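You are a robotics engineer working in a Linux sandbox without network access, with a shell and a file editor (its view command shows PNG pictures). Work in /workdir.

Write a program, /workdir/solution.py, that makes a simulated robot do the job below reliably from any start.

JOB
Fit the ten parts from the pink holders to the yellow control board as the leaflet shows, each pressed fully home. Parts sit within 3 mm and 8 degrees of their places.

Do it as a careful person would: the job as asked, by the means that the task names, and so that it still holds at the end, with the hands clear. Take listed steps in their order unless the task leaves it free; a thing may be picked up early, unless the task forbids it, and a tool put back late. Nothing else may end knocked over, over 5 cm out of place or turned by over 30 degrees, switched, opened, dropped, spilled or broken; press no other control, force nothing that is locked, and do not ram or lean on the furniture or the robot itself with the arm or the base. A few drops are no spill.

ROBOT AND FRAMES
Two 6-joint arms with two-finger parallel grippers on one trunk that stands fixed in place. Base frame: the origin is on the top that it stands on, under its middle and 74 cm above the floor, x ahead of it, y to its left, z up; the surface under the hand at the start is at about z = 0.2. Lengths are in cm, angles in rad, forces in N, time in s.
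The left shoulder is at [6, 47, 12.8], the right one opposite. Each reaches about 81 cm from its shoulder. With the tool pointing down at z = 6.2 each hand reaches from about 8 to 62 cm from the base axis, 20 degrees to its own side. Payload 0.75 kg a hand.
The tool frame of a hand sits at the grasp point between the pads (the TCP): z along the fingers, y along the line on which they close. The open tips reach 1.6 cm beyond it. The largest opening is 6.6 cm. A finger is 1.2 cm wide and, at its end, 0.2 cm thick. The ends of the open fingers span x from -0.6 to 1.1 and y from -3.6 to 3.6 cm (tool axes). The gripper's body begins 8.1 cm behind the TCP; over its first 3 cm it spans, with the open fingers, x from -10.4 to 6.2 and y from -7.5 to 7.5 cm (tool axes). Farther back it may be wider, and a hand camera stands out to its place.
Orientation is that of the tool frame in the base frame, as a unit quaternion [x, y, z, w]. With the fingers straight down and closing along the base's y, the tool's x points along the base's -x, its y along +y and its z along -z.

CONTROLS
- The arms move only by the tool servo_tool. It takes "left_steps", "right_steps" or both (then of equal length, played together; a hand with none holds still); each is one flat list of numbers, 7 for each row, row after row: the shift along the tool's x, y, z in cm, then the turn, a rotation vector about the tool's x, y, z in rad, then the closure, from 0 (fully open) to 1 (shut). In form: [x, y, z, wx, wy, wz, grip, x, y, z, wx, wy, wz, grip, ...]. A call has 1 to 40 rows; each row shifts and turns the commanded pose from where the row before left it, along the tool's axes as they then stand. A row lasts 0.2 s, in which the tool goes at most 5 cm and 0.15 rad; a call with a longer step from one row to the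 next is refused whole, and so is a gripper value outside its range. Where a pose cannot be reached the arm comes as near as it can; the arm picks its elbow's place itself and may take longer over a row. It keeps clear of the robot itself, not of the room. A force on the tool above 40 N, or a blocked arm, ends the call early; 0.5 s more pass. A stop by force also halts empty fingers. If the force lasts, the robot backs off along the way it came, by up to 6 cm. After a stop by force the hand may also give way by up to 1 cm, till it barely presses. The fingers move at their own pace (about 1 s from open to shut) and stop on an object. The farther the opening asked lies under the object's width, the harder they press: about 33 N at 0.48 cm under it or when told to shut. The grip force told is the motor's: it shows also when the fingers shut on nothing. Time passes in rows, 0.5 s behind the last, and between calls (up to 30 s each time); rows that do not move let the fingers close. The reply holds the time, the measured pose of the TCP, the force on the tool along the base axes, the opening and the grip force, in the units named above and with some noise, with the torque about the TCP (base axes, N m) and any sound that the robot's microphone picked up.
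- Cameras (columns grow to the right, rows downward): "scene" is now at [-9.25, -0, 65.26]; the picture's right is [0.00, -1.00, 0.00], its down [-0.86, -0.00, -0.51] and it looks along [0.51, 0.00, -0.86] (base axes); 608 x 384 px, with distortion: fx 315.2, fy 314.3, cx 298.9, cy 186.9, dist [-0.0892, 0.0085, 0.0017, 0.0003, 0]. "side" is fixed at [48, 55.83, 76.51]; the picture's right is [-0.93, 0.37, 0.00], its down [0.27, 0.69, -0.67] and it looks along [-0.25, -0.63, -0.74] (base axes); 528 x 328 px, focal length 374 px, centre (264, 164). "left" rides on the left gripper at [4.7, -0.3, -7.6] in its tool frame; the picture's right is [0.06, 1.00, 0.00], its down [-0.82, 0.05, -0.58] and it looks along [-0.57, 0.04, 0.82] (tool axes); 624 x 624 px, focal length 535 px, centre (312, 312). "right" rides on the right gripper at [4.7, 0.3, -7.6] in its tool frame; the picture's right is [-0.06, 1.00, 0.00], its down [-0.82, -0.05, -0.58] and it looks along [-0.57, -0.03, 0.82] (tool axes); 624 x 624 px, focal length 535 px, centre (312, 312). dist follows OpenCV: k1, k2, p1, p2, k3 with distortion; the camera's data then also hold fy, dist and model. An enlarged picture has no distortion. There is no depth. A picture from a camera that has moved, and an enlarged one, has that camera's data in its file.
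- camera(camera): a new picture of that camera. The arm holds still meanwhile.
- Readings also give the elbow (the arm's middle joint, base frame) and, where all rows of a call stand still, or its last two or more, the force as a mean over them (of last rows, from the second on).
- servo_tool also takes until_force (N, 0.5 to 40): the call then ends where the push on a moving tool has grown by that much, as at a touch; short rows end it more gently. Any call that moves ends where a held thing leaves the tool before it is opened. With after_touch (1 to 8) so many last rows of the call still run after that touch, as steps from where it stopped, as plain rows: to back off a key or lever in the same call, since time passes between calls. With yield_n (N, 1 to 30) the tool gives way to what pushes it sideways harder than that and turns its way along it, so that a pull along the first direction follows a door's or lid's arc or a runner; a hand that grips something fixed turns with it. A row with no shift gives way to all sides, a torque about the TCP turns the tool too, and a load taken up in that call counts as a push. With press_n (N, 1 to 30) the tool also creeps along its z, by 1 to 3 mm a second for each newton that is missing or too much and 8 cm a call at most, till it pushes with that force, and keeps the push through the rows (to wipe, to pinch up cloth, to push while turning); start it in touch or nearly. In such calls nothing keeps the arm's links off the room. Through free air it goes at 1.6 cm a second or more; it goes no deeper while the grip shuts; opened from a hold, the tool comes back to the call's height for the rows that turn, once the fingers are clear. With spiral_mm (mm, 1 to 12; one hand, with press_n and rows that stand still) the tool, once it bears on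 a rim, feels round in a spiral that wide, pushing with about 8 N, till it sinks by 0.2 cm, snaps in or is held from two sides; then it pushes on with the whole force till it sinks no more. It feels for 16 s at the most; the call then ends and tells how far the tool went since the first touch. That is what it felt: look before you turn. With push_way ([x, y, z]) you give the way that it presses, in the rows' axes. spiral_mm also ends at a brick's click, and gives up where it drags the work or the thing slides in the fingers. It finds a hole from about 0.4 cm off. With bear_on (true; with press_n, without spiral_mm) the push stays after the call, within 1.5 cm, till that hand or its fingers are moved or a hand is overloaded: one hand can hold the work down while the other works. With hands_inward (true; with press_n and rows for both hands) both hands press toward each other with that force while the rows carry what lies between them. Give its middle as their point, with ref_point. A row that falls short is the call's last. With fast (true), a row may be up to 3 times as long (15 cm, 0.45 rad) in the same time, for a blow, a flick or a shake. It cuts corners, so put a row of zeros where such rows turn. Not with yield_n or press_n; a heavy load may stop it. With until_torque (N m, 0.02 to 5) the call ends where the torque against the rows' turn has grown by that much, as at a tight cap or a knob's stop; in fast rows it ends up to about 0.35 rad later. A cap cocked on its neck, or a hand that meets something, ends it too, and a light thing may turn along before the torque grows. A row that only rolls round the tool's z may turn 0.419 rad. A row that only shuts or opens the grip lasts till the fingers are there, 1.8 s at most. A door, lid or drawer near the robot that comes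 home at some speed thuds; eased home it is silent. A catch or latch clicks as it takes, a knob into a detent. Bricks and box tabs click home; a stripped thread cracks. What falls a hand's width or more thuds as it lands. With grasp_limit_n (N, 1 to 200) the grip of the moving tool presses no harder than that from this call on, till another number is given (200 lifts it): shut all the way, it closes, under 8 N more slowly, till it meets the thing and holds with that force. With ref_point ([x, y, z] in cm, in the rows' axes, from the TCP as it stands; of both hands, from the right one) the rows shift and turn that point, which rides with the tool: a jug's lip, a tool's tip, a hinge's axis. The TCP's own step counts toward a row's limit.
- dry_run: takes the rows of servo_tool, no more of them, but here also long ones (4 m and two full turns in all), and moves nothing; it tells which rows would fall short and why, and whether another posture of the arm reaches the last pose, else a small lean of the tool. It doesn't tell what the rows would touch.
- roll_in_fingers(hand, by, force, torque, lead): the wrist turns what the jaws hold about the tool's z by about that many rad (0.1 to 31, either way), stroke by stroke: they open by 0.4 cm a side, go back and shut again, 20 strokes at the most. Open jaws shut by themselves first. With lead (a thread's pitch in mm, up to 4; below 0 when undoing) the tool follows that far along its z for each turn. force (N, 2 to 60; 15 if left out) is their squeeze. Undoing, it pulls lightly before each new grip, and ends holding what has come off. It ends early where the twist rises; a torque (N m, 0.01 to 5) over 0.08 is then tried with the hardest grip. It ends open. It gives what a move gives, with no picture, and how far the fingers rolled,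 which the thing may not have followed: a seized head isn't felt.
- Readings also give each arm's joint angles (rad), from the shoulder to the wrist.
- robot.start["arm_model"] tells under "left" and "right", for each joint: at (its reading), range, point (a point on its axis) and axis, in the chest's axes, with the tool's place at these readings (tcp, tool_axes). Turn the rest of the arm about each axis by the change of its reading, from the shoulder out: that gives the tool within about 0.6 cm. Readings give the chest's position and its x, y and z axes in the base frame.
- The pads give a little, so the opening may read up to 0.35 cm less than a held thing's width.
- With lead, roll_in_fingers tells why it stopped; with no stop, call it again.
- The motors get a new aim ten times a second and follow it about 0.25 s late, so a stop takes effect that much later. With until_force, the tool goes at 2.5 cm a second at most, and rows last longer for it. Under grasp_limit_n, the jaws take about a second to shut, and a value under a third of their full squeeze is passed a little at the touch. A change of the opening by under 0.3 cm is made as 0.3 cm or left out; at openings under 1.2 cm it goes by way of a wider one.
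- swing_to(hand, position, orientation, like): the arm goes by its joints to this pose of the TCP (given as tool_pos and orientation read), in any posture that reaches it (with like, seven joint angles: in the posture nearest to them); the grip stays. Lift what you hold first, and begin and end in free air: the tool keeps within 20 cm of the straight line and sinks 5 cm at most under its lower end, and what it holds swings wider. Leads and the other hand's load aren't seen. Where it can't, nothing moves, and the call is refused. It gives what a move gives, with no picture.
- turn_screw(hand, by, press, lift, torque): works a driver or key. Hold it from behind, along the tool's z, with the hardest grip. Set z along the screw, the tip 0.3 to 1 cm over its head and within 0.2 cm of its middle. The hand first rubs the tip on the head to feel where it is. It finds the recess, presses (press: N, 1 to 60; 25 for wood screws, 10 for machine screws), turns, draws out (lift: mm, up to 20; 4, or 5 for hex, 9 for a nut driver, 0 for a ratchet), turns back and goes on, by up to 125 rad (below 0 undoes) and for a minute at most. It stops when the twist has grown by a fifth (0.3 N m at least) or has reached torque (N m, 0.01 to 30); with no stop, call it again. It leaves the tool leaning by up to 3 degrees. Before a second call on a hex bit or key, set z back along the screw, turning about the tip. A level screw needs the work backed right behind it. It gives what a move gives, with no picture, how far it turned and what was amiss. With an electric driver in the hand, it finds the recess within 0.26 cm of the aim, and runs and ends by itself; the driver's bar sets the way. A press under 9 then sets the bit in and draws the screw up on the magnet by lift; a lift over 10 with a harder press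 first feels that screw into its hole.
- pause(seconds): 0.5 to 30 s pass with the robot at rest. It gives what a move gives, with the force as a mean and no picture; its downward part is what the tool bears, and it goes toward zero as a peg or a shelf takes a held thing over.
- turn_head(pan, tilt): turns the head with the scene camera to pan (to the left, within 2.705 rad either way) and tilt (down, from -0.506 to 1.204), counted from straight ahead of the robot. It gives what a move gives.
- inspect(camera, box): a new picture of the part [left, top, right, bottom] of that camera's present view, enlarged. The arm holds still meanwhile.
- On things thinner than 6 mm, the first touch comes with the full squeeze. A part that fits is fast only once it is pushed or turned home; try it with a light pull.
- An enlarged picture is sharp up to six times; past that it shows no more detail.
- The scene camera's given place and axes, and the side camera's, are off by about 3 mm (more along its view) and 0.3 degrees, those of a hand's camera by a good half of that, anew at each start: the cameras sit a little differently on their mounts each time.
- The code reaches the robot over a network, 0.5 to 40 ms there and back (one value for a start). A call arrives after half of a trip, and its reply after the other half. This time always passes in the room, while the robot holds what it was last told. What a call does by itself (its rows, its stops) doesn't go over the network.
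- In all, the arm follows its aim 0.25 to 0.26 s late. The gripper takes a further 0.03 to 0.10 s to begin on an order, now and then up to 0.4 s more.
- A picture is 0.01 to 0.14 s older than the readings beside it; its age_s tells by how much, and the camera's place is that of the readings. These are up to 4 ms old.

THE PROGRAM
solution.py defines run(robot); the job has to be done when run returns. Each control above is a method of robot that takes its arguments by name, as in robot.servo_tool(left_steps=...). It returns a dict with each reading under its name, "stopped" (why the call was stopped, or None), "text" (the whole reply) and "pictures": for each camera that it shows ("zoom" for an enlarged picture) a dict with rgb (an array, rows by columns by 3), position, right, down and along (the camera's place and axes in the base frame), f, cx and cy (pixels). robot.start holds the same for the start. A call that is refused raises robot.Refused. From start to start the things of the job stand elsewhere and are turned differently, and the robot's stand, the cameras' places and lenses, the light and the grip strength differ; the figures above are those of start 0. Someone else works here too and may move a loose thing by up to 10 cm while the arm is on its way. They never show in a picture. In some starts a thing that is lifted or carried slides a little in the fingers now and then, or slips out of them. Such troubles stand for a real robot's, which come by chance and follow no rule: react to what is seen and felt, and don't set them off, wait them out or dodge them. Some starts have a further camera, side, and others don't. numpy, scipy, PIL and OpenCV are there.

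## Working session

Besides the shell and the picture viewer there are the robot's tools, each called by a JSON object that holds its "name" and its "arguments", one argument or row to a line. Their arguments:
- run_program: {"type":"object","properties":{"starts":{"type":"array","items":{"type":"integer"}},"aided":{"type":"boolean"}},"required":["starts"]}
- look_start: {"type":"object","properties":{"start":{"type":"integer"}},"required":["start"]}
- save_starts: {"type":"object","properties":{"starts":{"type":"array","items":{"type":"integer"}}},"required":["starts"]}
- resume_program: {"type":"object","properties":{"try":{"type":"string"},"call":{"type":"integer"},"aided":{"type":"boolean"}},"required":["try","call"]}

Start 0 reads:
time_s: 0.0
left_tool_pos: [27.84, 7.67, 27.46]
left_orientation: [0.003, 1.0, 0.01, -0.006]
left_contact_force: [-0.2, 0.6, -0.5]
left_ft_torque: [-0.05, -0.01, 0.01]
left_finger_gap: 6.61
left_grasp_force: 0.0
left_joint angles: [1.063, 0.387, 0.0, 0.874, 0.002, 1.902, 1.058]
left_elbow: [14.19, 32.29, 38.32]
right_tool_pos: [28.97, -20.27, 28.81]
right_orientation: [-0.002, 1.0, -0.008, -0.007]
right_contact_force: [0.1, 0.3, -0.6]
right_ft_torque: [0.03, 0.01, 0.0]
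right_finger_gap: 6.61
right_grasp_force: 0.1
right_joint angles: [0.86, 0.01, 0.0, 1.356, 0.0, 1.794, 0.855]
right_elbow: [10.1, -42.19, 42.7]
chest position: [-0.01, 0.0, 12.79]
chest axes: [[1.0, 0.0, 0.0], [0.0, 1.0, 0.0], [0.0, 0.0, 1.0]]
head pan, tilt: [0.0, 1.033]
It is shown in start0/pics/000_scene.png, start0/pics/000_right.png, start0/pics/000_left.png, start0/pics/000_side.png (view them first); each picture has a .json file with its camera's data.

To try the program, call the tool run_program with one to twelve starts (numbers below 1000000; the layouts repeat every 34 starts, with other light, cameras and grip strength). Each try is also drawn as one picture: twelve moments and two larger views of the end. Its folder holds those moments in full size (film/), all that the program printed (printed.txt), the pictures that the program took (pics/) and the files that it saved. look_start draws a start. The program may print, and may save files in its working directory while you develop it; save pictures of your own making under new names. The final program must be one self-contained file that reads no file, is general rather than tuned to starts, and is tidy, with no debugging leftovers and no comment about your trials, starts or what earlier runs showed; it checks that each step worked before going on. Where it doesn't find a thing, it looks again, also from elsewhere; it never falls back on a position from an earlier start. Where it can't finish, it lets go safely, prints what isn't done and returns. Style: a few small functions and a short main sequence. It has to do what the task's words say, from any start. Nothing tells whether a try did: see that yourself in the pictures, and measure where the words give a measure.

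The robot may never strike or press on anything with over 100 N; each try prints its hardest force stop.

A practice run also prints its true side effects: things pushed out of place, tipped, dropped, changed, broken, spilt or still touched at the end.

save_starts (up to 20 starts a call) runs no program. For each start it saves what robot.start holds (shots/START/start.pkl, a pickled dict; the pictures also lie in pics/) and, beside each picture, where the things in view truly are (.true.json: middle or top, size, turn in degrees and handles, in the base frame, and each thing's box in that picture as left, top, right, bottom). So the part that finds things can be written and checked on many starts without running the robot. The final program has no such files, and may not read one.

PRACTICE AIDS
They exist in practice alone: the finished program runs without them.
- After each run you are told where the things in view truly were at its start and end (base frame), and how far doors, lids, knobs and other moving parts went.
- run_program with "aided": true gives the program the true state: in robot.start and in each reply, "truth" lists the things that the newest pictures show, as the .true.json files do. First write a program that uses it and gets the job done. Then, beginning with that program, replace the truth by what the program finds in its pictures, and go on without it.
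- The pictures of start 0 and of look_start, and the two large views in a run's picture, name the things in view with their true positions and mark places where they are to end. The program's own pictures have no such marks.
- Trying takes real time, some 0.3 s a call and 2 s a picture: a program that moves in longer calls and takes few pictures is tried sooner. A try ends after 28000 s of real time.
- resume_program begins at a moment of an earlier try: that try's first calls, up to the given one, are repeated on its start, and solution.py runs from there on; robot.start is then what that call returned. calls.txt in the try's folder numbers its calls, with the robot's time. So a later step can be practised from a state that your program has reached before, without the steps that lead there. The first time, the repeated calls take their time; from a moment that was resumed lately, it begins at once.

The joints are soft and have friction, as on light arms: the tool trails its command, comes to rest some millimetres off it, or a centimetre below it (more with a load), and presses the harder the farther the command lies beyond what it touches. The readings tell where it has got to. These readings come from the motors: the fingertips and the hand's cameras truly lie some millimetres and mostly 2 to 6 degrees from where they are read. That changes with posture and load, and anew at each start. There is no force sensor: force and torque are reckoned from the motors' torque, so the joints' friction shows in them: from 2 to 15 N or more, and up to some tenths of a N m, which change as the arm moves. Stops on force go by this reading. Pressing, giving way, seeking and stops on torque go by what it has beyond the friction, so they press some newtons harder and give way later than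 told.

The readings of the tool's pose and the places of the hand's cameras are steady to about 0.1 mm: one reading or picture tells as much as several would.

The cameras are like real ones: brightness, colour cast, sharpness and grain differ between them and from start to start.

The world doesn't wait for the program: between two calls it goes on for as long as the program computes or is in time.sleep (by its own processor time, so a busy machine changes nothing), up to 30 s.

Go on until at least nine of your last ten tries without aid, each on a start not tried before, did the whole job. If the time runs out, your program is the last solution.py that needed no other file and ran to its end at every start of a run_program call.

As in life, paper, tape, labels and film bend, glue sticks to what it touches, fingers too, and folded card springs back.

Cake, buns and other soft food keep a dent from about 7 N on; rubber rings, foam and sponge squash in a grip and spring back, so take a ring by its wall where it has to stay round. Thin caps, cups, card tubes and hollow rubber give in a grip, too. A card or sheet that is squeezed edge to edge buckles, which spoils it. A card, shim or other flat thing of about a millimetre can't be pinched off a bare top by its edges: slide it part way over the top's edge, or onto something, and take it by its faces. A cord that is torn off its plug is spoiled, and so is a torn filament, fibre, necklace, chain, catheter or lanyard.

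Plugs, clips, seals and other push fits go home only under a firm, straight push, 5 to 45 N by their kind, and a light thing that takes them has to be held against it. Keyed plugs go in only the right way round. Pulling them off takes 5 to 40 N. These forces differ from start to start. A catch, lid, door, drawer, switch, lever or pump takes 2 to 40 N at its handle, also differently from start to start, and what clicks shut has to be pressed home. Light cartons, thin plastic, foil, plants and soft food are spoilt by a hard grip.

```bash
cd /workdir; ls -laR . | head -50; nproc; free -g; python3 -c "import cv2, numpy, scipy; print(cv2.__version__, numpy.__version__, scipy.__version__)"; for f in start0/pics/*.json; do echo $f; cat $f; echo; done
```

```text
.:
total 16
drwxr-xr-x  4 agent agent 4096 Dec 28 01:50 .
drwxr-xr-x 22 root  root  4096 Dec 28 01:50 ..
drwxr-xr-x  2 agent agent 4096 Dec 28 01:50 pics
drwxr-xr-x  3 agent agent 4096 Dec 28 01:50 start0

./pics:
total 8
drwxr-xr-x 2 agent agent 4096 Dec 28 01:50 .
drwxr-xr-x 4 agent agent 4096 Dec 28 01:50 ..

./start0:
total 12
drwxr-xr-x 3 agent agent 4096 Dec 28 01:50 .
drwxr-xr-x 4 agent agent 4096 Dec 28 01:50 ..
drwxr-xr-x 2 agent agent 4096 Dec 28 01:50 pics

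./start0/pics:
total 1692
drwxr-xr-x 2 agent agent   4096 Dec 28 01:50 .
drwxr-xr-x 3 agent agent   4096 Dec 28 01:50 ..
-rw-r--r-- 1 agent agent    193 Jan  1  1970 000_left.json
-rw-r--r-- 1 agent agent 581333 Jan  1  1970 000_left.png
-rw-r--r-- 1 agent agent    197 Jan  1  1970 000_right.json
-rw-r--r-- 1 agent agent 507839 Jan  1  1970 000_right.png
-rw-r--r-- 1 agent agent    266 Jan  1  1970 000_scene.json
-rw-r--r-- 1 agent agent 345227 Jan  1  1970 000_scene.png
-rw-r--r-- 1 agent agent    194 Jan  1  1970 000_side.json
-rw-r--r-- 1 agent agent 267231 Jan  1  1970 000_side.png
2
               total        used        free      shared  buff/cache   available
Mem:               3           0           3           0           0           3
Swap:              0           0           0
4.12.0 2.3.5 1.16.1
start0/pics/000_left.json
{"position": [23.3, 7.34, 35.15], "right": [-0.0538, 0.9983, 0.0222], "down": [0.8243, 0.0318, 0.5652], "along": [0.5636, 0.0487, -0.8247], "f": 535.0, "cx": 312.0, "cy": 312.0, "age_s": 0.108}
start0/pics/000_right.json
{"position": [24.51, -19.87, 36.5], "right": [0.0548, 0.9984, -0.0155], "down": [0.8257, -0.0366, 0.5629], "along": [0.5614, -0.0437, -0.8264], "f": 535.0, "cx": 312.0, "cy": 312.0, "age_s": 0.106}
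start0/pics/000_scene.json
{"position": [-9.25, -0.0, 65.26], "right": [0.0001, -1.0, 0.0], "down": [-0.8589, -0.0001, -0.5122], "along": [0.5122, 0.0, -0.8589], "f": 315.2, "cx": 298.9, "cy": 186.9, "fy": 314.3, "dist": [-0.0892, 0.0085, 0.0017, 0.0003, 0], "model": "radial", "age_s": 0.118}
start0/pics/000_side.json
{"position": [48.0, 55.83, 76.51], "right": [-0.9284, 0.3715, 0.0], "down": [0.2746, 0.6863, -0.6734], "along": [-0.2502, -0.6252, -0.7392], "f": 374.3, "cx": 264.0, "cy": 164.0, "age_s": 0.131}
```

View /workdir/start0/pics/000_scene.png

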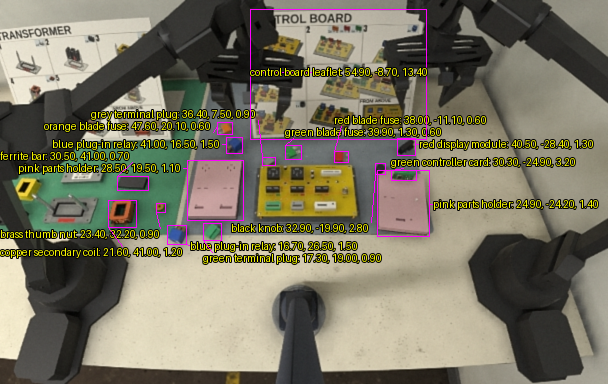

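View /workdir/start0/pics/000_right.png

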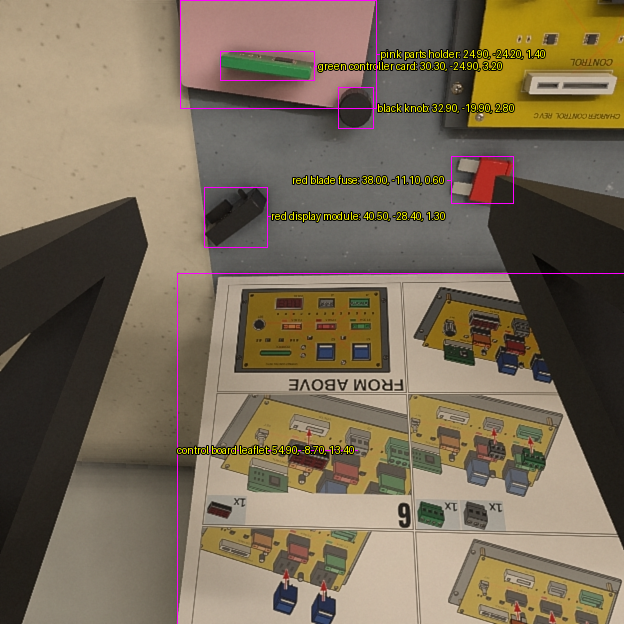

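View /workdir/start0/pics/000_left.png

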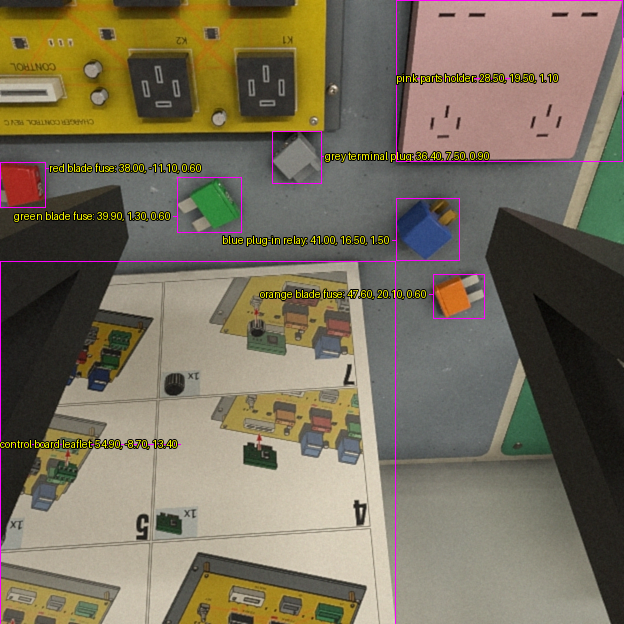

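View /workdir/start0/pics/000_side.png

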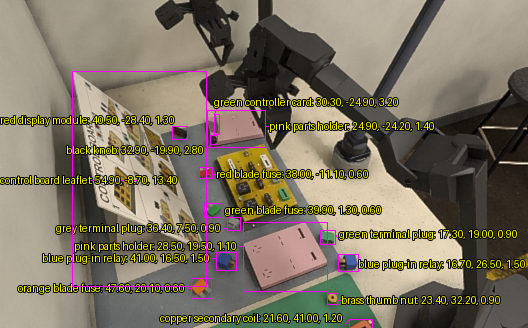

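{"name": "save_starts", "arguments": {
  "starts": [0,1,2,3,4,5,6,7,8,9,10,11,12,13,14,15,16,17,18,19]
}}

```text
shots/0: start.pkl, pics/000_scene.true.json, pics/000_right.true.json, pics/000_left.true.json, pics/000_side.true.json
shots/1: start.pkl, pics/000_scene.true.json, pics/000_right.true.json, pics/000_left.true.json, pics/000_side.true.json
shots/2: start.pkl, pics/000_scene.true.json, pics/000_right.true.json, pics/000_left.true.json, pics/000_side.true.json
shots/3: start.pkl, pics/000_scene.true.json, pics/000_right.true.json, pics/000_left.true.json, pics/000_side.true.json
shots/4: start.pkl, pics/000_scene.true.json, pics/000_right.true.json, pics/000_left.true.json, pics/000_side.true.json
shots/5: start.pkl, pics/000_scene.true.json, pics/000_right.true.json, pics/000_left.true.json, pics/000_side.true.json
shots/6: start.pkl, pics/000_scene.true.json, pics/000_right.true.json, pics/000_left.true.json, pics/000_side.true.json
shots/7: start.pkl, pics/000_scene.true.json, pics/000_right.true.json, pics/000_left.true.json, pics/000_side.true.json
shots/8: start.pkl, pics/000_scene.true.json, pics/000_right.true.json, pics/000_left.true.json, pics/000_side.true.json
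shots/9: start.pkl, pics/000_scene.true.json, pics/000_right.true.json, pics/000_left.true.json, pics/000_side.true.json
shots/10: start.pkl, pics/000_scene.true.json, pics/000_right.true.json, pics/000_left.true.json, pics/000_side.true.json
shots/11: start.pkl, pics/000_scene.true.json, pics/000_right.true.json, pics/000_left.true.json, pics/000_side.true.json
shots/12: start.pkl, pics/000_scene.true.json, pics/000_right.true.json, pics/000_left.true.json, pics/000_side.true.json
shots/13: start.pkl, pics/000_scene.true.json, pics/000_right.true.json, pics/000_left.true.json, pics/000_side.true.json
shots/14: start.pkl, pics/000_scene.true.json, pics/000_right.true.json, pics/000_left.true.json, pics/000_side.true.json
shots/15: start.pkl, pics/000_scene.true.json, pics/000_right.true.json, pics/000_left.true.json, pics/000_side.true.json
shots/16: start.pkl, pics/000_scene.true.json, pics/000_right.true.json, pics/000_left.true.json, pics/000_side.true.json
shots/17: start.pkl, pics/000_scene.true.json, pics/000_right.true.json, pics/000_left.true.json, pics/000_side.true.json
shots/18: start.pkl, pics/000_scene.true.json, pics/000_right.true.json, pics/000_left.true.json, pics/000_side.true.json
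shots/19: start.pkl, pics/000_scene.true.json, pics/000_right.true.json, pics/000_left.true.json, pics/000_side.true.json
```

{"name": "look_start", "arguments": {
  "start": 1
}}

```text
time_s: 0.0
left_tool_pos: [35.47, 22.03, 22.81]
left_orientation: [0.002, 1.0, 0.007, -0.009]
left_contact_force: [-0.2, 0.8, 0.4]
left_ft_torque: [0.01, -0.05, 0.0]
left_finger_gap: 6.6
left_grasp_force: 0.2
left_joint angles: [0.703, 0.105, 0.0, 1.44, 0.002, 1.618, 0.698]
left_elbow: [12.9, 41.1, 42.02]
right_tool_pos: [32.46, -13.65, 22.75]
right_orientation: [-0.004, 1.0, -0.008, -0.007]
right_contact_force: [0.6, 0.6, 0.9]
right_ft_torque: [0.0, -0.02, -0.01]
right_finger_gap: 6.6
right_grasp_force: 0.1
right_joint angles: [0.899, 0.246, 0.0, 1.248, 0.002, 1.669, 0.892]
right_elbow: [14.09, -36.72, 40.41]
chest position: [-0.01, 0.02, 12.78]
chest axes: [[1.0, 0.0, 0.0], [0.0, 1.0, 0.0], [0.0, 0.0, 1.0]]
head pan, tilt: [-0.239, 0.906]
pictures: runs/002_start1/pics/000_scene.png, runs/002_start1/pics/000_right.png, runs/002_start1/pics/000_left.png, runs/002_start1/pics/000_side.png
```

{"name": "save_starts", "arguments": {
  "starts": [20,21,22,23,24,25,26,27,28,29,30,31,32,33]
}}

```text
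shots/20: start.pkl, pics/000_scene.true.json, pics/000_right.true.json, pics/000_left.true.json, pics/000_side.true.json
shots/21: start.pkl, pics/000_scene.true.json, pics/000_right.true.json, pics/000_left.true.json, pics/000_side.true.json
shots/22: start.pkl, pics/000_scene.true.json, pics/000_right.true.json, pics/000_left.true.json, pics/000_side.true.json
shots/23: start.pkl, pics/000_scene.true.json, pics/000_right.true.json, pics/000_left.true.json, pics/000_side.true.json
shots/24: start.pkl, pics/000_scene.true.json, pics/000_right.true.json, pics/000_left.true.json, pics/000_side.true.json
shots/25: start.pkl, pics/000_scene.true.json, pics/000_right.true.json, pics/000_left.true.json, pics/000_side.true.json
shots/26: start.pkl, pics/000_scene.true.json, pics/000_right.true.json, pics/000_left.true.json, pics/000_side.true.json
shots/27: start.pkl, pics/000_scene.true.json, pics/000_right.true.json, pics/000_left.true.json, pics/000_side.true.json
shots/28: start.pkl, pics/000_scene.true.json, pics/000_right.true.json, pics/000_left.true.json, pics/000_side.true.json
shots/29: start.pkl, pics/000_scene.true.json, pics/000_right.true.json, pics/000_left.true.json, pics/000_side.true.json
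shots/30: start.pkl, pics/000_scene.true.json, pics/000_right.true.json, pics/000_left.true.json, pics/000_side.true.json
shots/31: start.pkl, pics/000_scene.true.json, pics/000_right.true.json, pics/000_left.true.json, pics/000_side.true.json
shots/32: start.pkl, pics/000_scene.true.json, pics/000_right.true.json, pics/000_left.true.json, pics/000_side.true.json
shots/33: start.pkl, pics/000_scene.true.json, pics/000_right.true.json, pics/000_left.true.json, pics/000_side.true.json
```

```bash
cd /workdir; ls shots/0 shots/0/pics; cat shots/0/pics/000_scene.true.json; echo; python3 -c "
import pickle
s=pickle.load(open('shots/0/start.pkl','rb'))
for k,v in s.items():
    if k=='pictures':
        for c,p in v.items():
            print(c,{a:(b.shape if a=='rgb' else b) for a,b in p.items()})
    else: print(k,repr(v))
"
```

```text
shots/0:
pics
start.pkl

shots/0/pics:
000_left.json
000_left.png
000_left.true.json
000_right.json
000_right.png
000_right.true.json
000_scene.json
000_scene.png
000_scene.true.json
000_side.json
000_side.png
000_side.true.json
{"time_s": 0.0, "things": [{"name": "blue plug-in relay", "centre": [16.7, 26.5, 1.5], "size": [2.6, 2.6, 3.6], "yaw": 164.0, "tilt": 95, "foot_top_z": [0.0, 2.9], "box": [167, 225, 186, 244]}, {"name": "blue plug-in relay", "centre": [41.0, 16.5, 1.5], "size": [2.6, 2.6, 3.6], "yaw": 138.0, "tilt": 90, "foot_top_z": [0.2, 2.8], "box": [226, 137, 242, 153]}, {"name": "green controller card", "centre": [30.3, -24.9, 3.2], "size": [5.0, 0.6, 4.1], "yaw": -97.0, "tilt": 0, "foot_top_z": [1.2, 5.3], "box": [391, 170, 416, 180]}, {"name": "green blade fuse", "centre": [39.9, 1.3, 0.6], "size": [2.9, 0.9, 3.4], "yaw": -152.0, "tilt": 88, "foot_top_z": [0.0, 1.1], "box": [285, 145, 301, 159]}, {"name": "red blade fuse", "centre":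 [38.0, -11.1, 0.6], "size": [2.9, 0.9, 3.4], "yaw": 173.0, "tilt": 88, "foot_top_z": [0.0, 1.1], "box": [334, 151, 348, 162]}, {"name": "orange blade fuse", "centre": [47.6, 20.1, 0.6], "size": [2.9, 0.9, 3.4], "yaw": 26.0, "tilt": 88, "foot_top_z": [0.0, 1.1], "box": [217, 122, 232, 134]}, {"name": "green terminal plug", "centre": [17.3, 19.0, 0.9], "size": [3.0, 1.4, 2.5], "yaw": 148.0, "tilt": 90, "foot_top_z": [0.2, 1.6], "box": [203, 223, 221, 240]}, {"name": "grey terminal plug", "centre": [36.4, 7.5, 0.9], "size": [2.3, 1.4, 2.5], "yaw": -50.0, "tilt": 90, "foot_top_z": [0.2, 1.6], "box": [262, 157, 275, 165]}, {"name": "red display module", "centre": [40.5, -28.4, 1.3], "size": [4.6, 2.2, 2.1], "yaw": 128.0, "tilt": 90, "foot_top_z": [0.2, 2.4], "box": [397, 138, 415, 155]}, {"name": "black knob", "centre": [32.9, -19.9, 2.8], "size": [2.0, 2.0, 1.6], "yaw": 33.0, "tilt": 0, "foot_top_z": [2.0, 3.6], "box": [375, 163, 385, 174]}, {"name": "pink parts holder", "centre": [24.9, -24.2, 1.4], "size": [11.2, 15.6, 2.4], "yaw": -97.0, "tilt": 0, "foot_top_z": [0.2, 2.6], "box": [377, 170, 429, 236]}, {"name": "pink parts holder", "centre": [28.5, 19.5, 1.1], "size": [11.2, 15.6, 1.8], "yaw": -90.0, "tilt": 0, "foot_top_z": [0.2, 2.0], "box": [187, 160, 243, 220]}, {"name": "control board leaflet", "centre": [54.9, -8.7, 13.4], "size": [42.0, 19.3, 26.5], "yaw": -87.0, "tilt": 0, "foot_top_z": [0.2, 26.7], "box": [250, 9, 426, 139]}, {"name": "brass thumb nut", "centre": [23.4, 32.2, 0.9], "size": [2.0, 2.0, 1.4], "yaw": 90.0, "tilt": 0, "foot_top_z": [0.2, 1.6], "box": [156, 203, 165, 212]}, {"name": "ferrite bar", "centre": [30.5, 41.0, 0.7], "size": [7.0, 3.0, 1.1], "yaw": -94.0, "tilt": 0, "foot_top_z": [0.2, 1.3], "box": [117, 176, 148, 190]}, {"name": "copper secondary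 coil", "centre": [21.6, 41.0, 1.2], "size": [4.6, 6.2, 2.2], "yaw": -86.0, "tilt": 0, "foot_top_z": [0.2, 2.3], "box": [108, 200, 136, 227]}]}
stopped None
text 'time_s: 0.0\nleft_tool_pos: [27.84, 7.67, 27.46]\nleft_orientation: [0.003, 1.0, 0.01, -0.006]\nleft_contact_force: [-0.2, 0.6, -0.5]\nleft_ft_torque: [-0.05, -0.01, 0.01]\nleft_finger_gap: 6.61\nleft_grasp_force: 0.0\nleft_joint angles: [1.063, 0.387, 0.0, 0.874, 0.002, 1.902, 1.058]\nleft_elbow: [14.19, 32.29, 38.32]\nright_tool_pos: [28.97, -20.27, 28.81]\nright_orientation: [-0.002, 1.0, -0.008, -0.007]\nright_contact_force: [0.1, 0.3, -0.6]\nright_ft_torque: [0.03, 0.01, 0.0]\nright_finger_gap: 6.61\nright_grasp_force: 0.1\nright_joint angles: [0.86, 0.01, 0.0, 1.356, 0.0, 1.794, 0.855]\nright_elbow: [10.1, -42.19, 42.7]\nchest position: [-0.01, 0.0, 12.79]\nchest axes: [[1.0, 0.0, 0.0], [0.0, 1.0, 0.0], [0.0, 0.0, 1.0]]\nhead pan, tilt: [0.0, 1.033]'
time_s 0.0
left_tool_pos [27.84, 7.67, 27.46]
left_orientation [0.003, 1.0, 0.01, -0.006]
left_contact_force [-0.2, 0.6, -0.5]
left_ft_torque [-0.05, -0.01, 0.01]
left_finger_gap 6.61
left_grasp_force 0.0
left_joint angles [1.063, 0.387, 0.0, 0.874, 0.002, 1.902, 1.058]
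left_elbow [14.19, 32.29, 38.32]
right_tool_pos [28.97, -20.27, 28.81]
right_orientation [-0.002, 1.0, -0.008, -0.007]
right_contact_force [0.1, 0.3, -0.6]
right_ft_torque [0.03, 0.01, 0.0]
right_finger_gap 6.61
right_grasp_force 0.1
right_joint angles [0.86, 0.01, 0.0, 1.356, 0.0, 1.794, 0.855]
right_elbow [10.1, -42.19, 42.7]
chest position [-0.01, 0.0, 12.79]
chest axes [[1.0, 0.0, 0.0], [0.0, 1.0, 0.0], [0.0, 0.0, 1.0]]
head pan, tilt [0.0, 1.033]
scene {'position': array([-9.25, -0.  , 65.26]), 'right': array([ 1.e-04, -1.e+00,  0.e+00]), 'down': array([-8.589e-01, -1.000e-04, -5.122e-01]), 'along': array([ 0.5122,  0.    , -0.8589]), 'f': 315.2, 'cx': 298.9, 'cy': 186.9, 'fy': 314.3, 'dist': array([-0.0892,  0.0085,  0.0017,  0.0003,  0.    ]), 'model': 'radial', 'age_s': 0.118, 'rgb': (384, 608, 3)}
right {'position': array([ 24.51, -19.87,  36.5 ]), 'right': array([ 0.0548,  0.9984, -0.0155]), 'down': array([ 0.8257, -0.0366,  0.5629]), 'along': array([ 0.5614, -0.0437, -0.8264]), 'f': 535.0, 'cx': 312.0, 'cy': 312.0, 'age_s': 0.106, 'rgb': (624, 624, 3)}
left {'position': array([23.3 ,  7.34, 35.15]), 'right': array([-0.0538,  0.9983,  0.0222]), 'down': array([0.8243, 0.0318, 0.5652]), 'along': array([ 0.5636,  0.0487, -0.8247]), 'f': 535.0, 'cx': 312.0, 'cy': 312.0, 'age_s': 0.108, 'rgb': (624, 624, 3)}
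side {'position': array([48.  , 55.83, 76.51]), 'right': array([-0.9284,  0.3715,  0.    ]), 'down': array([ 0.2746,  0.6863, -0.6734]), 'along': array([-0.2502, -0.6252, -0.7392]), 'f': 374.3, 'cx': 264.0, 'cy': 164.0, 'age_s': 0.131, 'rgb': (328, 528, 3)}
arm_model {'left': {'at': [1.06378, 0.38816, 0.0, 0.87476, 0.00105, 1.90206, 1.05819], 'range': [[-3.05433, 3.05433], [-1.81514, 1.22173], [0.0, 0.0], [0.03491, 3.10669], [-3.05433, 3.05433], [-1.8326, 2.19911], [-3.05433, 3.05433]], 'point': [[6.0, 47.0, -4.8], [6.0, 47.0, 0.0], [6.0, 47.0, 0.0], [14.19, 32.25, 25.52], [23.45, 15.59, 31.58], [28.08, 7.26, 34.61], [27.95, 7.47, 24.13]], 'axis': [[0.0, 0.0, -1.0], [0.8742, 0.4856, 0.0], [0.0, 0.0, 0.0], [0.8742, 0.4856, 0.0], [-0.4628, 0.8331, -0.303], [0.8743, 0.4854, -0.0009], [0.0122, -0.0201, 0.9997]], 'slides': [False, False, False, False, False, False, False], 'tcp': [27.84, 7.66, 14.64], 'tool_axes': [[-0.9999, 0.005, 0.0115], [0.0052, 0.9998, 0.02], [-0.0114, 0.02, -0.9997]]}, 'right': {'at': [0.8608, 0.01117, 0.0, 1.35664, 0.00052, 1.79507, 0.85434], 'range': [[-3.05433, 3.05433], [-1.81514, 1.22173], [0.0, 0.0], [0.03491, 3.10669], [-3.05433, 3.05433], [-1.8326, 2.19911], [-3.05433, 3.05433]], 'point': [[6.0, -47.0, -4.8], [6.0, -47.0, 0.0], [6.0, -47.0, 0.0], [10.1, -42.23, 29.94], [22.87, -27.38, 33.97], [29.25, -19.95, 35.98], [29.1, -20.11, 25.51]], 'axis': [[0.0, 0.0, 1.0], [-0.7584, 0.6518, 0.0], [0.0, 0.0, 0.0], [-0.7584, 0.6518, 0.0], [0.6385, 0.7428, 0.2015], [-0.7584, 0.6518, 0.0006], [-0.0143, -0.0158, -0.9998]], 'slides': [False, False, False, False, False, False, False], 'tcp': [28.98, -20.26, 16.01], 'tool_axes': [[-0.9999, -0.0056, 0.0136], [-0.0058, 0.9999, -0.0157], [-0.0135, -0.0158, -0.9998]]}}
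```

```bash
cd /workdir; mkdir -p tmp; cat > tools_montage.py <<'E'
import cv2, numpy as np, sys
def montage(ims, cols, labels=None):
    h=max(i.shape[0] for i in ims); w=max(i.shape[1] for i in ims)
    rows=(len(ims)+cols-1)//cols
    M=np.zeros((rows*h,cols*w,3),np.uint8)
    for k,i in enumerate(ims):
        i=i.copy()
        if i.ndim==2: i=cv2.cvtColor(i,cv2.COLOR_GRAY2BGR)
        if labels: cv2.putText(i,str(labels[k]),(4,16),0,0.55,(0,0,0),3); cv2.putText(i,str(labels[k]),(4,16),0,0.55,(0,255,255),1)
        M[k//cols*h:k//cols*h+i.shape[0],k%cols*w:k%cols*w+i.shape[1]]=i
    return M
E
python3 -c "
from tools_montage import *
for a in range(0,34,9):
    ids=list(range(a,min(a+9,34)))
    cv2.imwrite(f'tmp/m{a}.png',montage([cv2.imread(f'shots/{i}/pics/000_scene.png') for i in ids],3,ids))
"
python3 - <<'E'
import json,glob
for s in range(34):
    th={}
    for f in glob.glob(f'/workdir/shots/{s}/pics/*.true.json'):
        for t in json.load(open(f))['things']:
            th[(t['name'],tuple(t['centre']))]=t
    print('--',s)
    if s<6:
      for k,t in sorted(th.items()):
        print('  ',t['name'],t['centre'],t['size'],t['yaw'],t['tilt'],t['foot_top_z'], {a:b for a,b in t.items() if a not in('name','centre','size','yaw','tilt','foot_top_z','box')})
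E
```

```text
-- 0
   black knob [32.9, -19.9, 2.8] [2.0, 2.0, 1.6] 33.0 0 [2.0, 3.6] {}
   blue plug-in relay [16.7, 26.5, 1.5] [2.6, 2.6, 3.6] 164.0 95 [0.0, 2.9] {}
   blue plug-in relay [41.0, 16.5, 1.5] [2.6, 2.6, 3.6] 138.0 90 [0.2, 2.8] {}
   brass thumb nut [23.4, 32.2, 0.9] [2.0, 2.0, 1.4] 90.0 0 [0.2, 1.6] {}
   control board leaflet [54.9, -8.7, 13.4] [42.0, 19.3, 26.5] -87.0 0 [0.2, 26.7] {}
   copper secondary coil [21.6, 41.0, 1.2] [4.6, 6.2, 2.2] -86.0 0 [0.2, 2.3] {}
   ferrite bar [30.5, 41.0, 0.7] [7.0, 3.0, 1.1] -94.0 0 [0.2, 1.3] {}
   green blade fuse [39.9, 1.3, 0.6] [2.9, 0.9, 3.4] -152.0 88 [0.0, 1.1] {}
   green controller card [30.3, -24.9, 3.2] [5.0, 0.6, 4.1] -97.0 0 [1.2, 5.3] {}
   green terminal plug [17.3, 19.0, 0.9] [3.0, 1.4, 2.5] 148.0 90 [0.2, 1.6] {}
   grey terminal plug [36.4, 7.5, 0.9] [2.3, 1.4, 2.5] -50.0 90 [0.2, 1.6] {}
   orange blade fuse [47.6, 20.1, 0.6] [2.9, 0.9, 3.4] 26.0 88 [0.0, 1.1] {}
   pink parts holder [24.9, -24.2, 1.4] [11.2, 15.6, 2.4] -97.0 0 [0.2, 2.6] {}
   pink parts holder [28.5, 19.5, 1.1] [11.2, 15.6, 1.8] -90.0 0 [0.2, 2.0] {}
   red blade fuse [38.0, -11.1, 0.6] [2.9, 0.9, 3.4] 173.0 88 [0.0, 1.1] {}
   red display module [40.5, -28.4, 1.3] [4.6, 2.2, 2.1] 128.0 90 [0.2, 2.4] {}
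-- 1
   black knob [28.1, -33.0, 1.0] [2.0, 2.0, 1.6] -24.0 90 [-0.3, 2.2] {}
   blue plug-in relay [46.9, -5.1, 1.5] [2.6, 2.6, 3.6] -107.0 90 [0.2, 2.8] {}
   blue plug-in relay [48.1, 27.1, 1.5] [2.6, 2.6, 3.6] -145.0 90 [0.2, 2.8] {}
   brass thumb nut [28.4, 32.2, 0.9] [2.0, 2.0, 1.4] 90.0 0 [0.2, 1.6] {}
   control board leaflet [62.5, -3.2, 13.4] [42.0, 19.3, 26.5] -90.0 0 [0.2, 26.7] {}
   copper secondary coil [26.6, 41.0, 1.2] [4.6, 6.2, 2.2] -86.0 0 [0.2, 2.3] {}
   ferrite bar [35.5, 41.0, 0.7] [7.0, 3.0, 1.1] -94.0 0 [0.2, 1.3] {}
   green blade fuse [42.1, 5.4, 0.6] [2.9, 0.9, 3.4] 17.0 88 [0.0, 1.1] {}
   green controller card [41.2, -23.2, 3.2] [5.0, 0.6, 4.1] -93.0 0 [1.2, 5.3] {}
   green terminal plug [44.4, 19.8, 0.9] [3.0, 1.4, 2.5] 136.0 90 [0.2, 1.6] {}
   grey terminal plug [19.3, 9.0, 1.1] [2.3, 1.4, 2.5] 88.0 90 [0.0, 2.3] {}
   orange blade fuse [21.7, 13.5, 0.5] [2.9, 0.9, 3.4] -115.0 92 [0.0, 1.1] {}
   pink parts holder [33.5, 19.5, 1.1] [11.2, 15.6, 1.8] -90.0 0 [0.2, 2.0] {}
   pink parts holder [35.8, -22.9, 1.4] [11.2, 15.6, 2.4] -93.0 0 [0.2, 2.6] {}
   red blade fuse [47.1, 9.7, 0.6] [2.9, 0.9, 3.4] -178.0 88 [0.0, 1.1] {}
   red display module [23.9, -18.3, 1.1] [4.6, 2.2, 2.1] 109.0 40 [-0.4, 2.6] {}
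-- 2
   black knob [42.2, -17.9, 1.0] [2.0, 2.0, 1.6] 179.0 0 [0.2, 1.8] {}
   blue plug-in relay [30.6, 11.6, 1.5] [2.6, 2.6, 3.6] 123.0 93 [0.2, 2.9] {}
   blue plug-in relay [46.6, 10.3, 1.5] [2.6, 2.6, 3.6] -168.0 90 [0.2, 2.8] {}
   brass thumb nut [28.4, 32.2, 0.9] [2.0, 2.0, 1.4] 90.0 0 [0.2, 1.6] {}
   control board leaflet [62.2, -4.0, 13.4] [42.0, 19.3, 26.5] -92.0 0 [0.2, 26.7] {}
   copper secondary coil [26.6, 41.0, 1.2] [4.6, 6.2, 2.2] -86.0 0 [0.2, 2.3] {}
   ferrite bar [35.4, 41.0, 0.7] [7.0, 3.0, 1.1] -94.0 0 [0.2, 1.3] {}
   green blade fuse [40.1, 8.3, 0.8] [2.9, 0.9, 3.4] 90.0 95 [0.2, 1.4] {}
   green controller card [40.6, -24.5, 3.2] [5.0, 0.6, 4.1] -72.0 0 [1.2, 5.3] {}
   green terminal plug [23.0, 4.7, 0.9] [3.0, 1.4, 2.5] 102.0 90 [0.2, 1.6] {}
   grey terminal plug [22.0, 26.7, 0.9] [2.3, 1.4, 2.5] -66.0 95 [0.0, 1.7] {}
   orange blade fuse [24.0, 10.6, 0.8] [2.9, 0.9, 3.4] -175.0 95 [0.2, 1.4] {}
   pink parts holder [30.5, 20.3, 1.1] [11.2, 15.6, 1.8] -87.0 0 [0.2, 2.0] {}
   pink parts holder [35.5, -26.2, 1.4] [11.2, 15.6, 2.4] -72.0 0 [0.2, 2.6] {}
   red blade fuse [42.0, -10.3, 0.6] [2.9, 0.9, 3.4] -178.0 88 [0.0, 1.1] {}
   red display module [41.7, -33.0, 1.1] [4.6, 2.2, 2.1] 172.0 90 [0.0, 2.2] {}
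-- 3
   black knob [39.2, -18.7, 1.0] [2.0, 2.0, 1.6] -88.0 0 [0.2, 1.8] {}
   blue plug-in relay [40.1, 0.3, 1.5] [2.6, 2.6, 3.6] -13.0 90 [0.2, 2.8] {}
   blue plug-in relay [42.4, 28.4, 1.5] [2.6, 2.6, 3.6] -90.0 90 [0.2, 2.8] {}
   brass thumb nut [23.4, 32.2, 0.9] [2.0, 2.0, 1.4] 90.0 0 [0.2, 1.6] {}
   control board leaflet [55.8, -0.4, 13.4] [42.0, 19.3, 26.5] -95.0 0 [0.2, 26.7] {}
   copper secondary coil [21.6, 41.0, 1.2] [4.6, 6.2, 2.2] -86.0 0 [0.2, 2.3] {}
   ferrite bar [30.4, 41.0, 0.7] [7.0, 3.0, 1.1] -94.0 0 [0.2, 1.3] {}
   green blade fuse [40.9, -12.0, 0.6] [2.9, 0.9, 3.4] -90.0 88 [0.0, 1.1] {}
   green controller card [28.5, -26.2, 3.2] [5.0, 0.6, 4.1] -78.0 0 [1.2, 5.3] {}
   green terminal plug [40.1, 5.8, 0.9] [3.0, 1.4, 2.5] -28.0 90 [0.2, 1.6] {}
   grey terminal plug [32.4, 16.0, 0.9] [2.3, 1.4, 2.5] -11.0 90 [0.2, 1.6] {}
   orange blade fuse [38.0, 13.8, 0.6] [2.9, 0.9, 3.4] -30.0 88 [0.0, 1.1] {}
   pink parts holder [23.3, -27.4, 1.4] [11.2, 15.6, 2.4] -78.0 0 [0.2, 2.6] {}
   pink parts holder [28.5, 23.2, 1.1] [11.2, 15.6, 1.8] -93.0 0 [0.2, 2.0] {}
   red blade fuse [42.3, -26.8, 0.6] [2.9, 0.9, 3.4] -174.0 88 [0.0, 1.1] {}
   red display module [15.5, -14.3, 1.1] [4.6, 2.2, 2.1] -107.0 90 [0.0, 2.2] {}
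-- 4
   black knob [28.6, -30.5, 2.8] [2.0, 2.0, 1.6] -123.0 0 [2.0, 3.6] {}
   blue plug-in relay [17.0, 24.9, 1.5] [2.6, 2.6, 3.6] 178.0 90 [0.2, 2.8] {}
   blue plug-in relay [36.5, -5.7, 1.6] [2.6, 2.6, 3.6] 0.0 75 [-0.1, 3.3] {}
   brass thumb nut [23.4, 32.2, 0.9] [2.0, 2.0, 1.4] 90.0 0 [0.2, 1.6] {}
   control board leaflet [53.7, -10.1, 13.4] [42.0, 19.3, 26.5] -88.0 0 [0.2, 26.7] {}
   green blade fuse [43.4, 15.1, 0.6] [2.9, 0.9, 3.4] 79.0 88 [0.0, 1.1] {}
   green controller card [37.4, -27.8, 3.2] [5.0, 0.6, 4.1] -101.0 0 [1.2, 5.3] {}
   green terminal plug [37.6, 12.7, 0.9] [3.0, 1.4, 2.5] 64.0 90 [0.2, 1.6] {}
   grey terminal plug [42.3, 25.7, 0.9] [2.3, 1.4, 2.5] 152.0 90 [0.2, 1.6] {}
   orange blade fuse [14.8, -2.1, 0.4] [2.9, 0.9, 3.4] -115.0 88 [-0.1, 0.9] {}
   pink parts holder [29.8, 21.4, 1.1] [11.2, 15.6, 1.8] -101.0 0 [0.2, 2.0] {}
   pink parts holder [32.1, -26.8, 1.4] [11.2, 15.6, 2.4] -101.0 0 [0.2, 2.6] {}
   red blade fuse [16.8, -22.7, 0.6] [2.9, 0.9, 3.4] 131.0 88 [0.0, 1.1] {}
   red display module [17.1, -9.2, 1.2] [4.6, 2.2, 2.1] 140.0 0 [0.2, 2.3] {}
-- 5
   black knob [14.0, -28.7, 1.0] [2.0, 2.0, 1.6] -99.0 87 [-0.4, 2.3] {}
   blue plug-in relay [18.0, 2.2, 1.5] [2.6, 2.6, 3.6] -171.0 90 [0.2, 2.8] {}
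   blue plug-in relay [40.2, 10.8, 1.5] [2.6, 2.6, 3.6] 31.0 90 [0.2, 2.8] {}
   brass thumb nut [23.4, 32.2, 0.9] [2.0, 2.0, 1.4] 90.0 0 [0.2, 1.6] {}
   control board leaflet [56.9, -0.5, 13.4] [42.0, 19.3, 26.5] -89.0 0 [0.2, 26.7] {}
   copper secondary coil [21.6, 41.0, 1.2] [4.6, 6.2, 2.2] -86.0 0 [0.2, 2.3] {}
   ferrite bar [30.5, 41.0, 0.7] [7.0, 3.0, 1.1] -94.0 0 [0.2, 1.3] {}
   green blade fuse [18.0, 29.4, 0.6] [2.9, 0.9, 3.4] 156.0 88 [0.0, 1.1] {}
   green controller card [33.6, -23.9, 3.2] [5.0, 0.6, 4.1] -97.0 0 [1.2, 5.3] {}
   green terminal plug [26.0, 15.0, 0.9] [3.0, 1.4, 2.5] -89.0 90 [0.2, 1.6] {}
   grey terminal plug [19.6, 11.3, 1.2] [2.3, 1.4, 2.5] 120.0 90 [0.2, 2.2] {}
   orange blade fuse [42.2, -5.6, 0.6] [2.9, 0.9, 3.4] -172.0 88 [0.0, 1.1] {}
   pink parts holder [28.2, -23.3, 1.4] [11.2, 15.6, 2.4] -97.0 0 [0.2, 2.6] {}
   pink parts holder [31.7, 21.8, 1.1] [11.2, 15.6, 1.8] -99.0 0 [0.2, 2.0] {}
   red blade fuse [41.5, -15.1, 0.6] [2.9, 0.9, 3.4] 58.0 88 [0.0, 1.1] {}
   red display module [41.5, -26.3, 1.3] [4.6, 2.2, 2.1] 15.0 90 [0.2, 2.4] {}
-- 6
-- 7
-- 8
-- 9
-- 10
-- 11
-- 12
-- 13
-- 14
-- 15
-- 16
-- 17
-- 18
-- 19
-- 20
-- 21
-- 22
-- 23
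-- 24
-- 25
-- 26
-- 27
-- 28
-- 29
-- 30
-- 31
-- 32
-- 33
```

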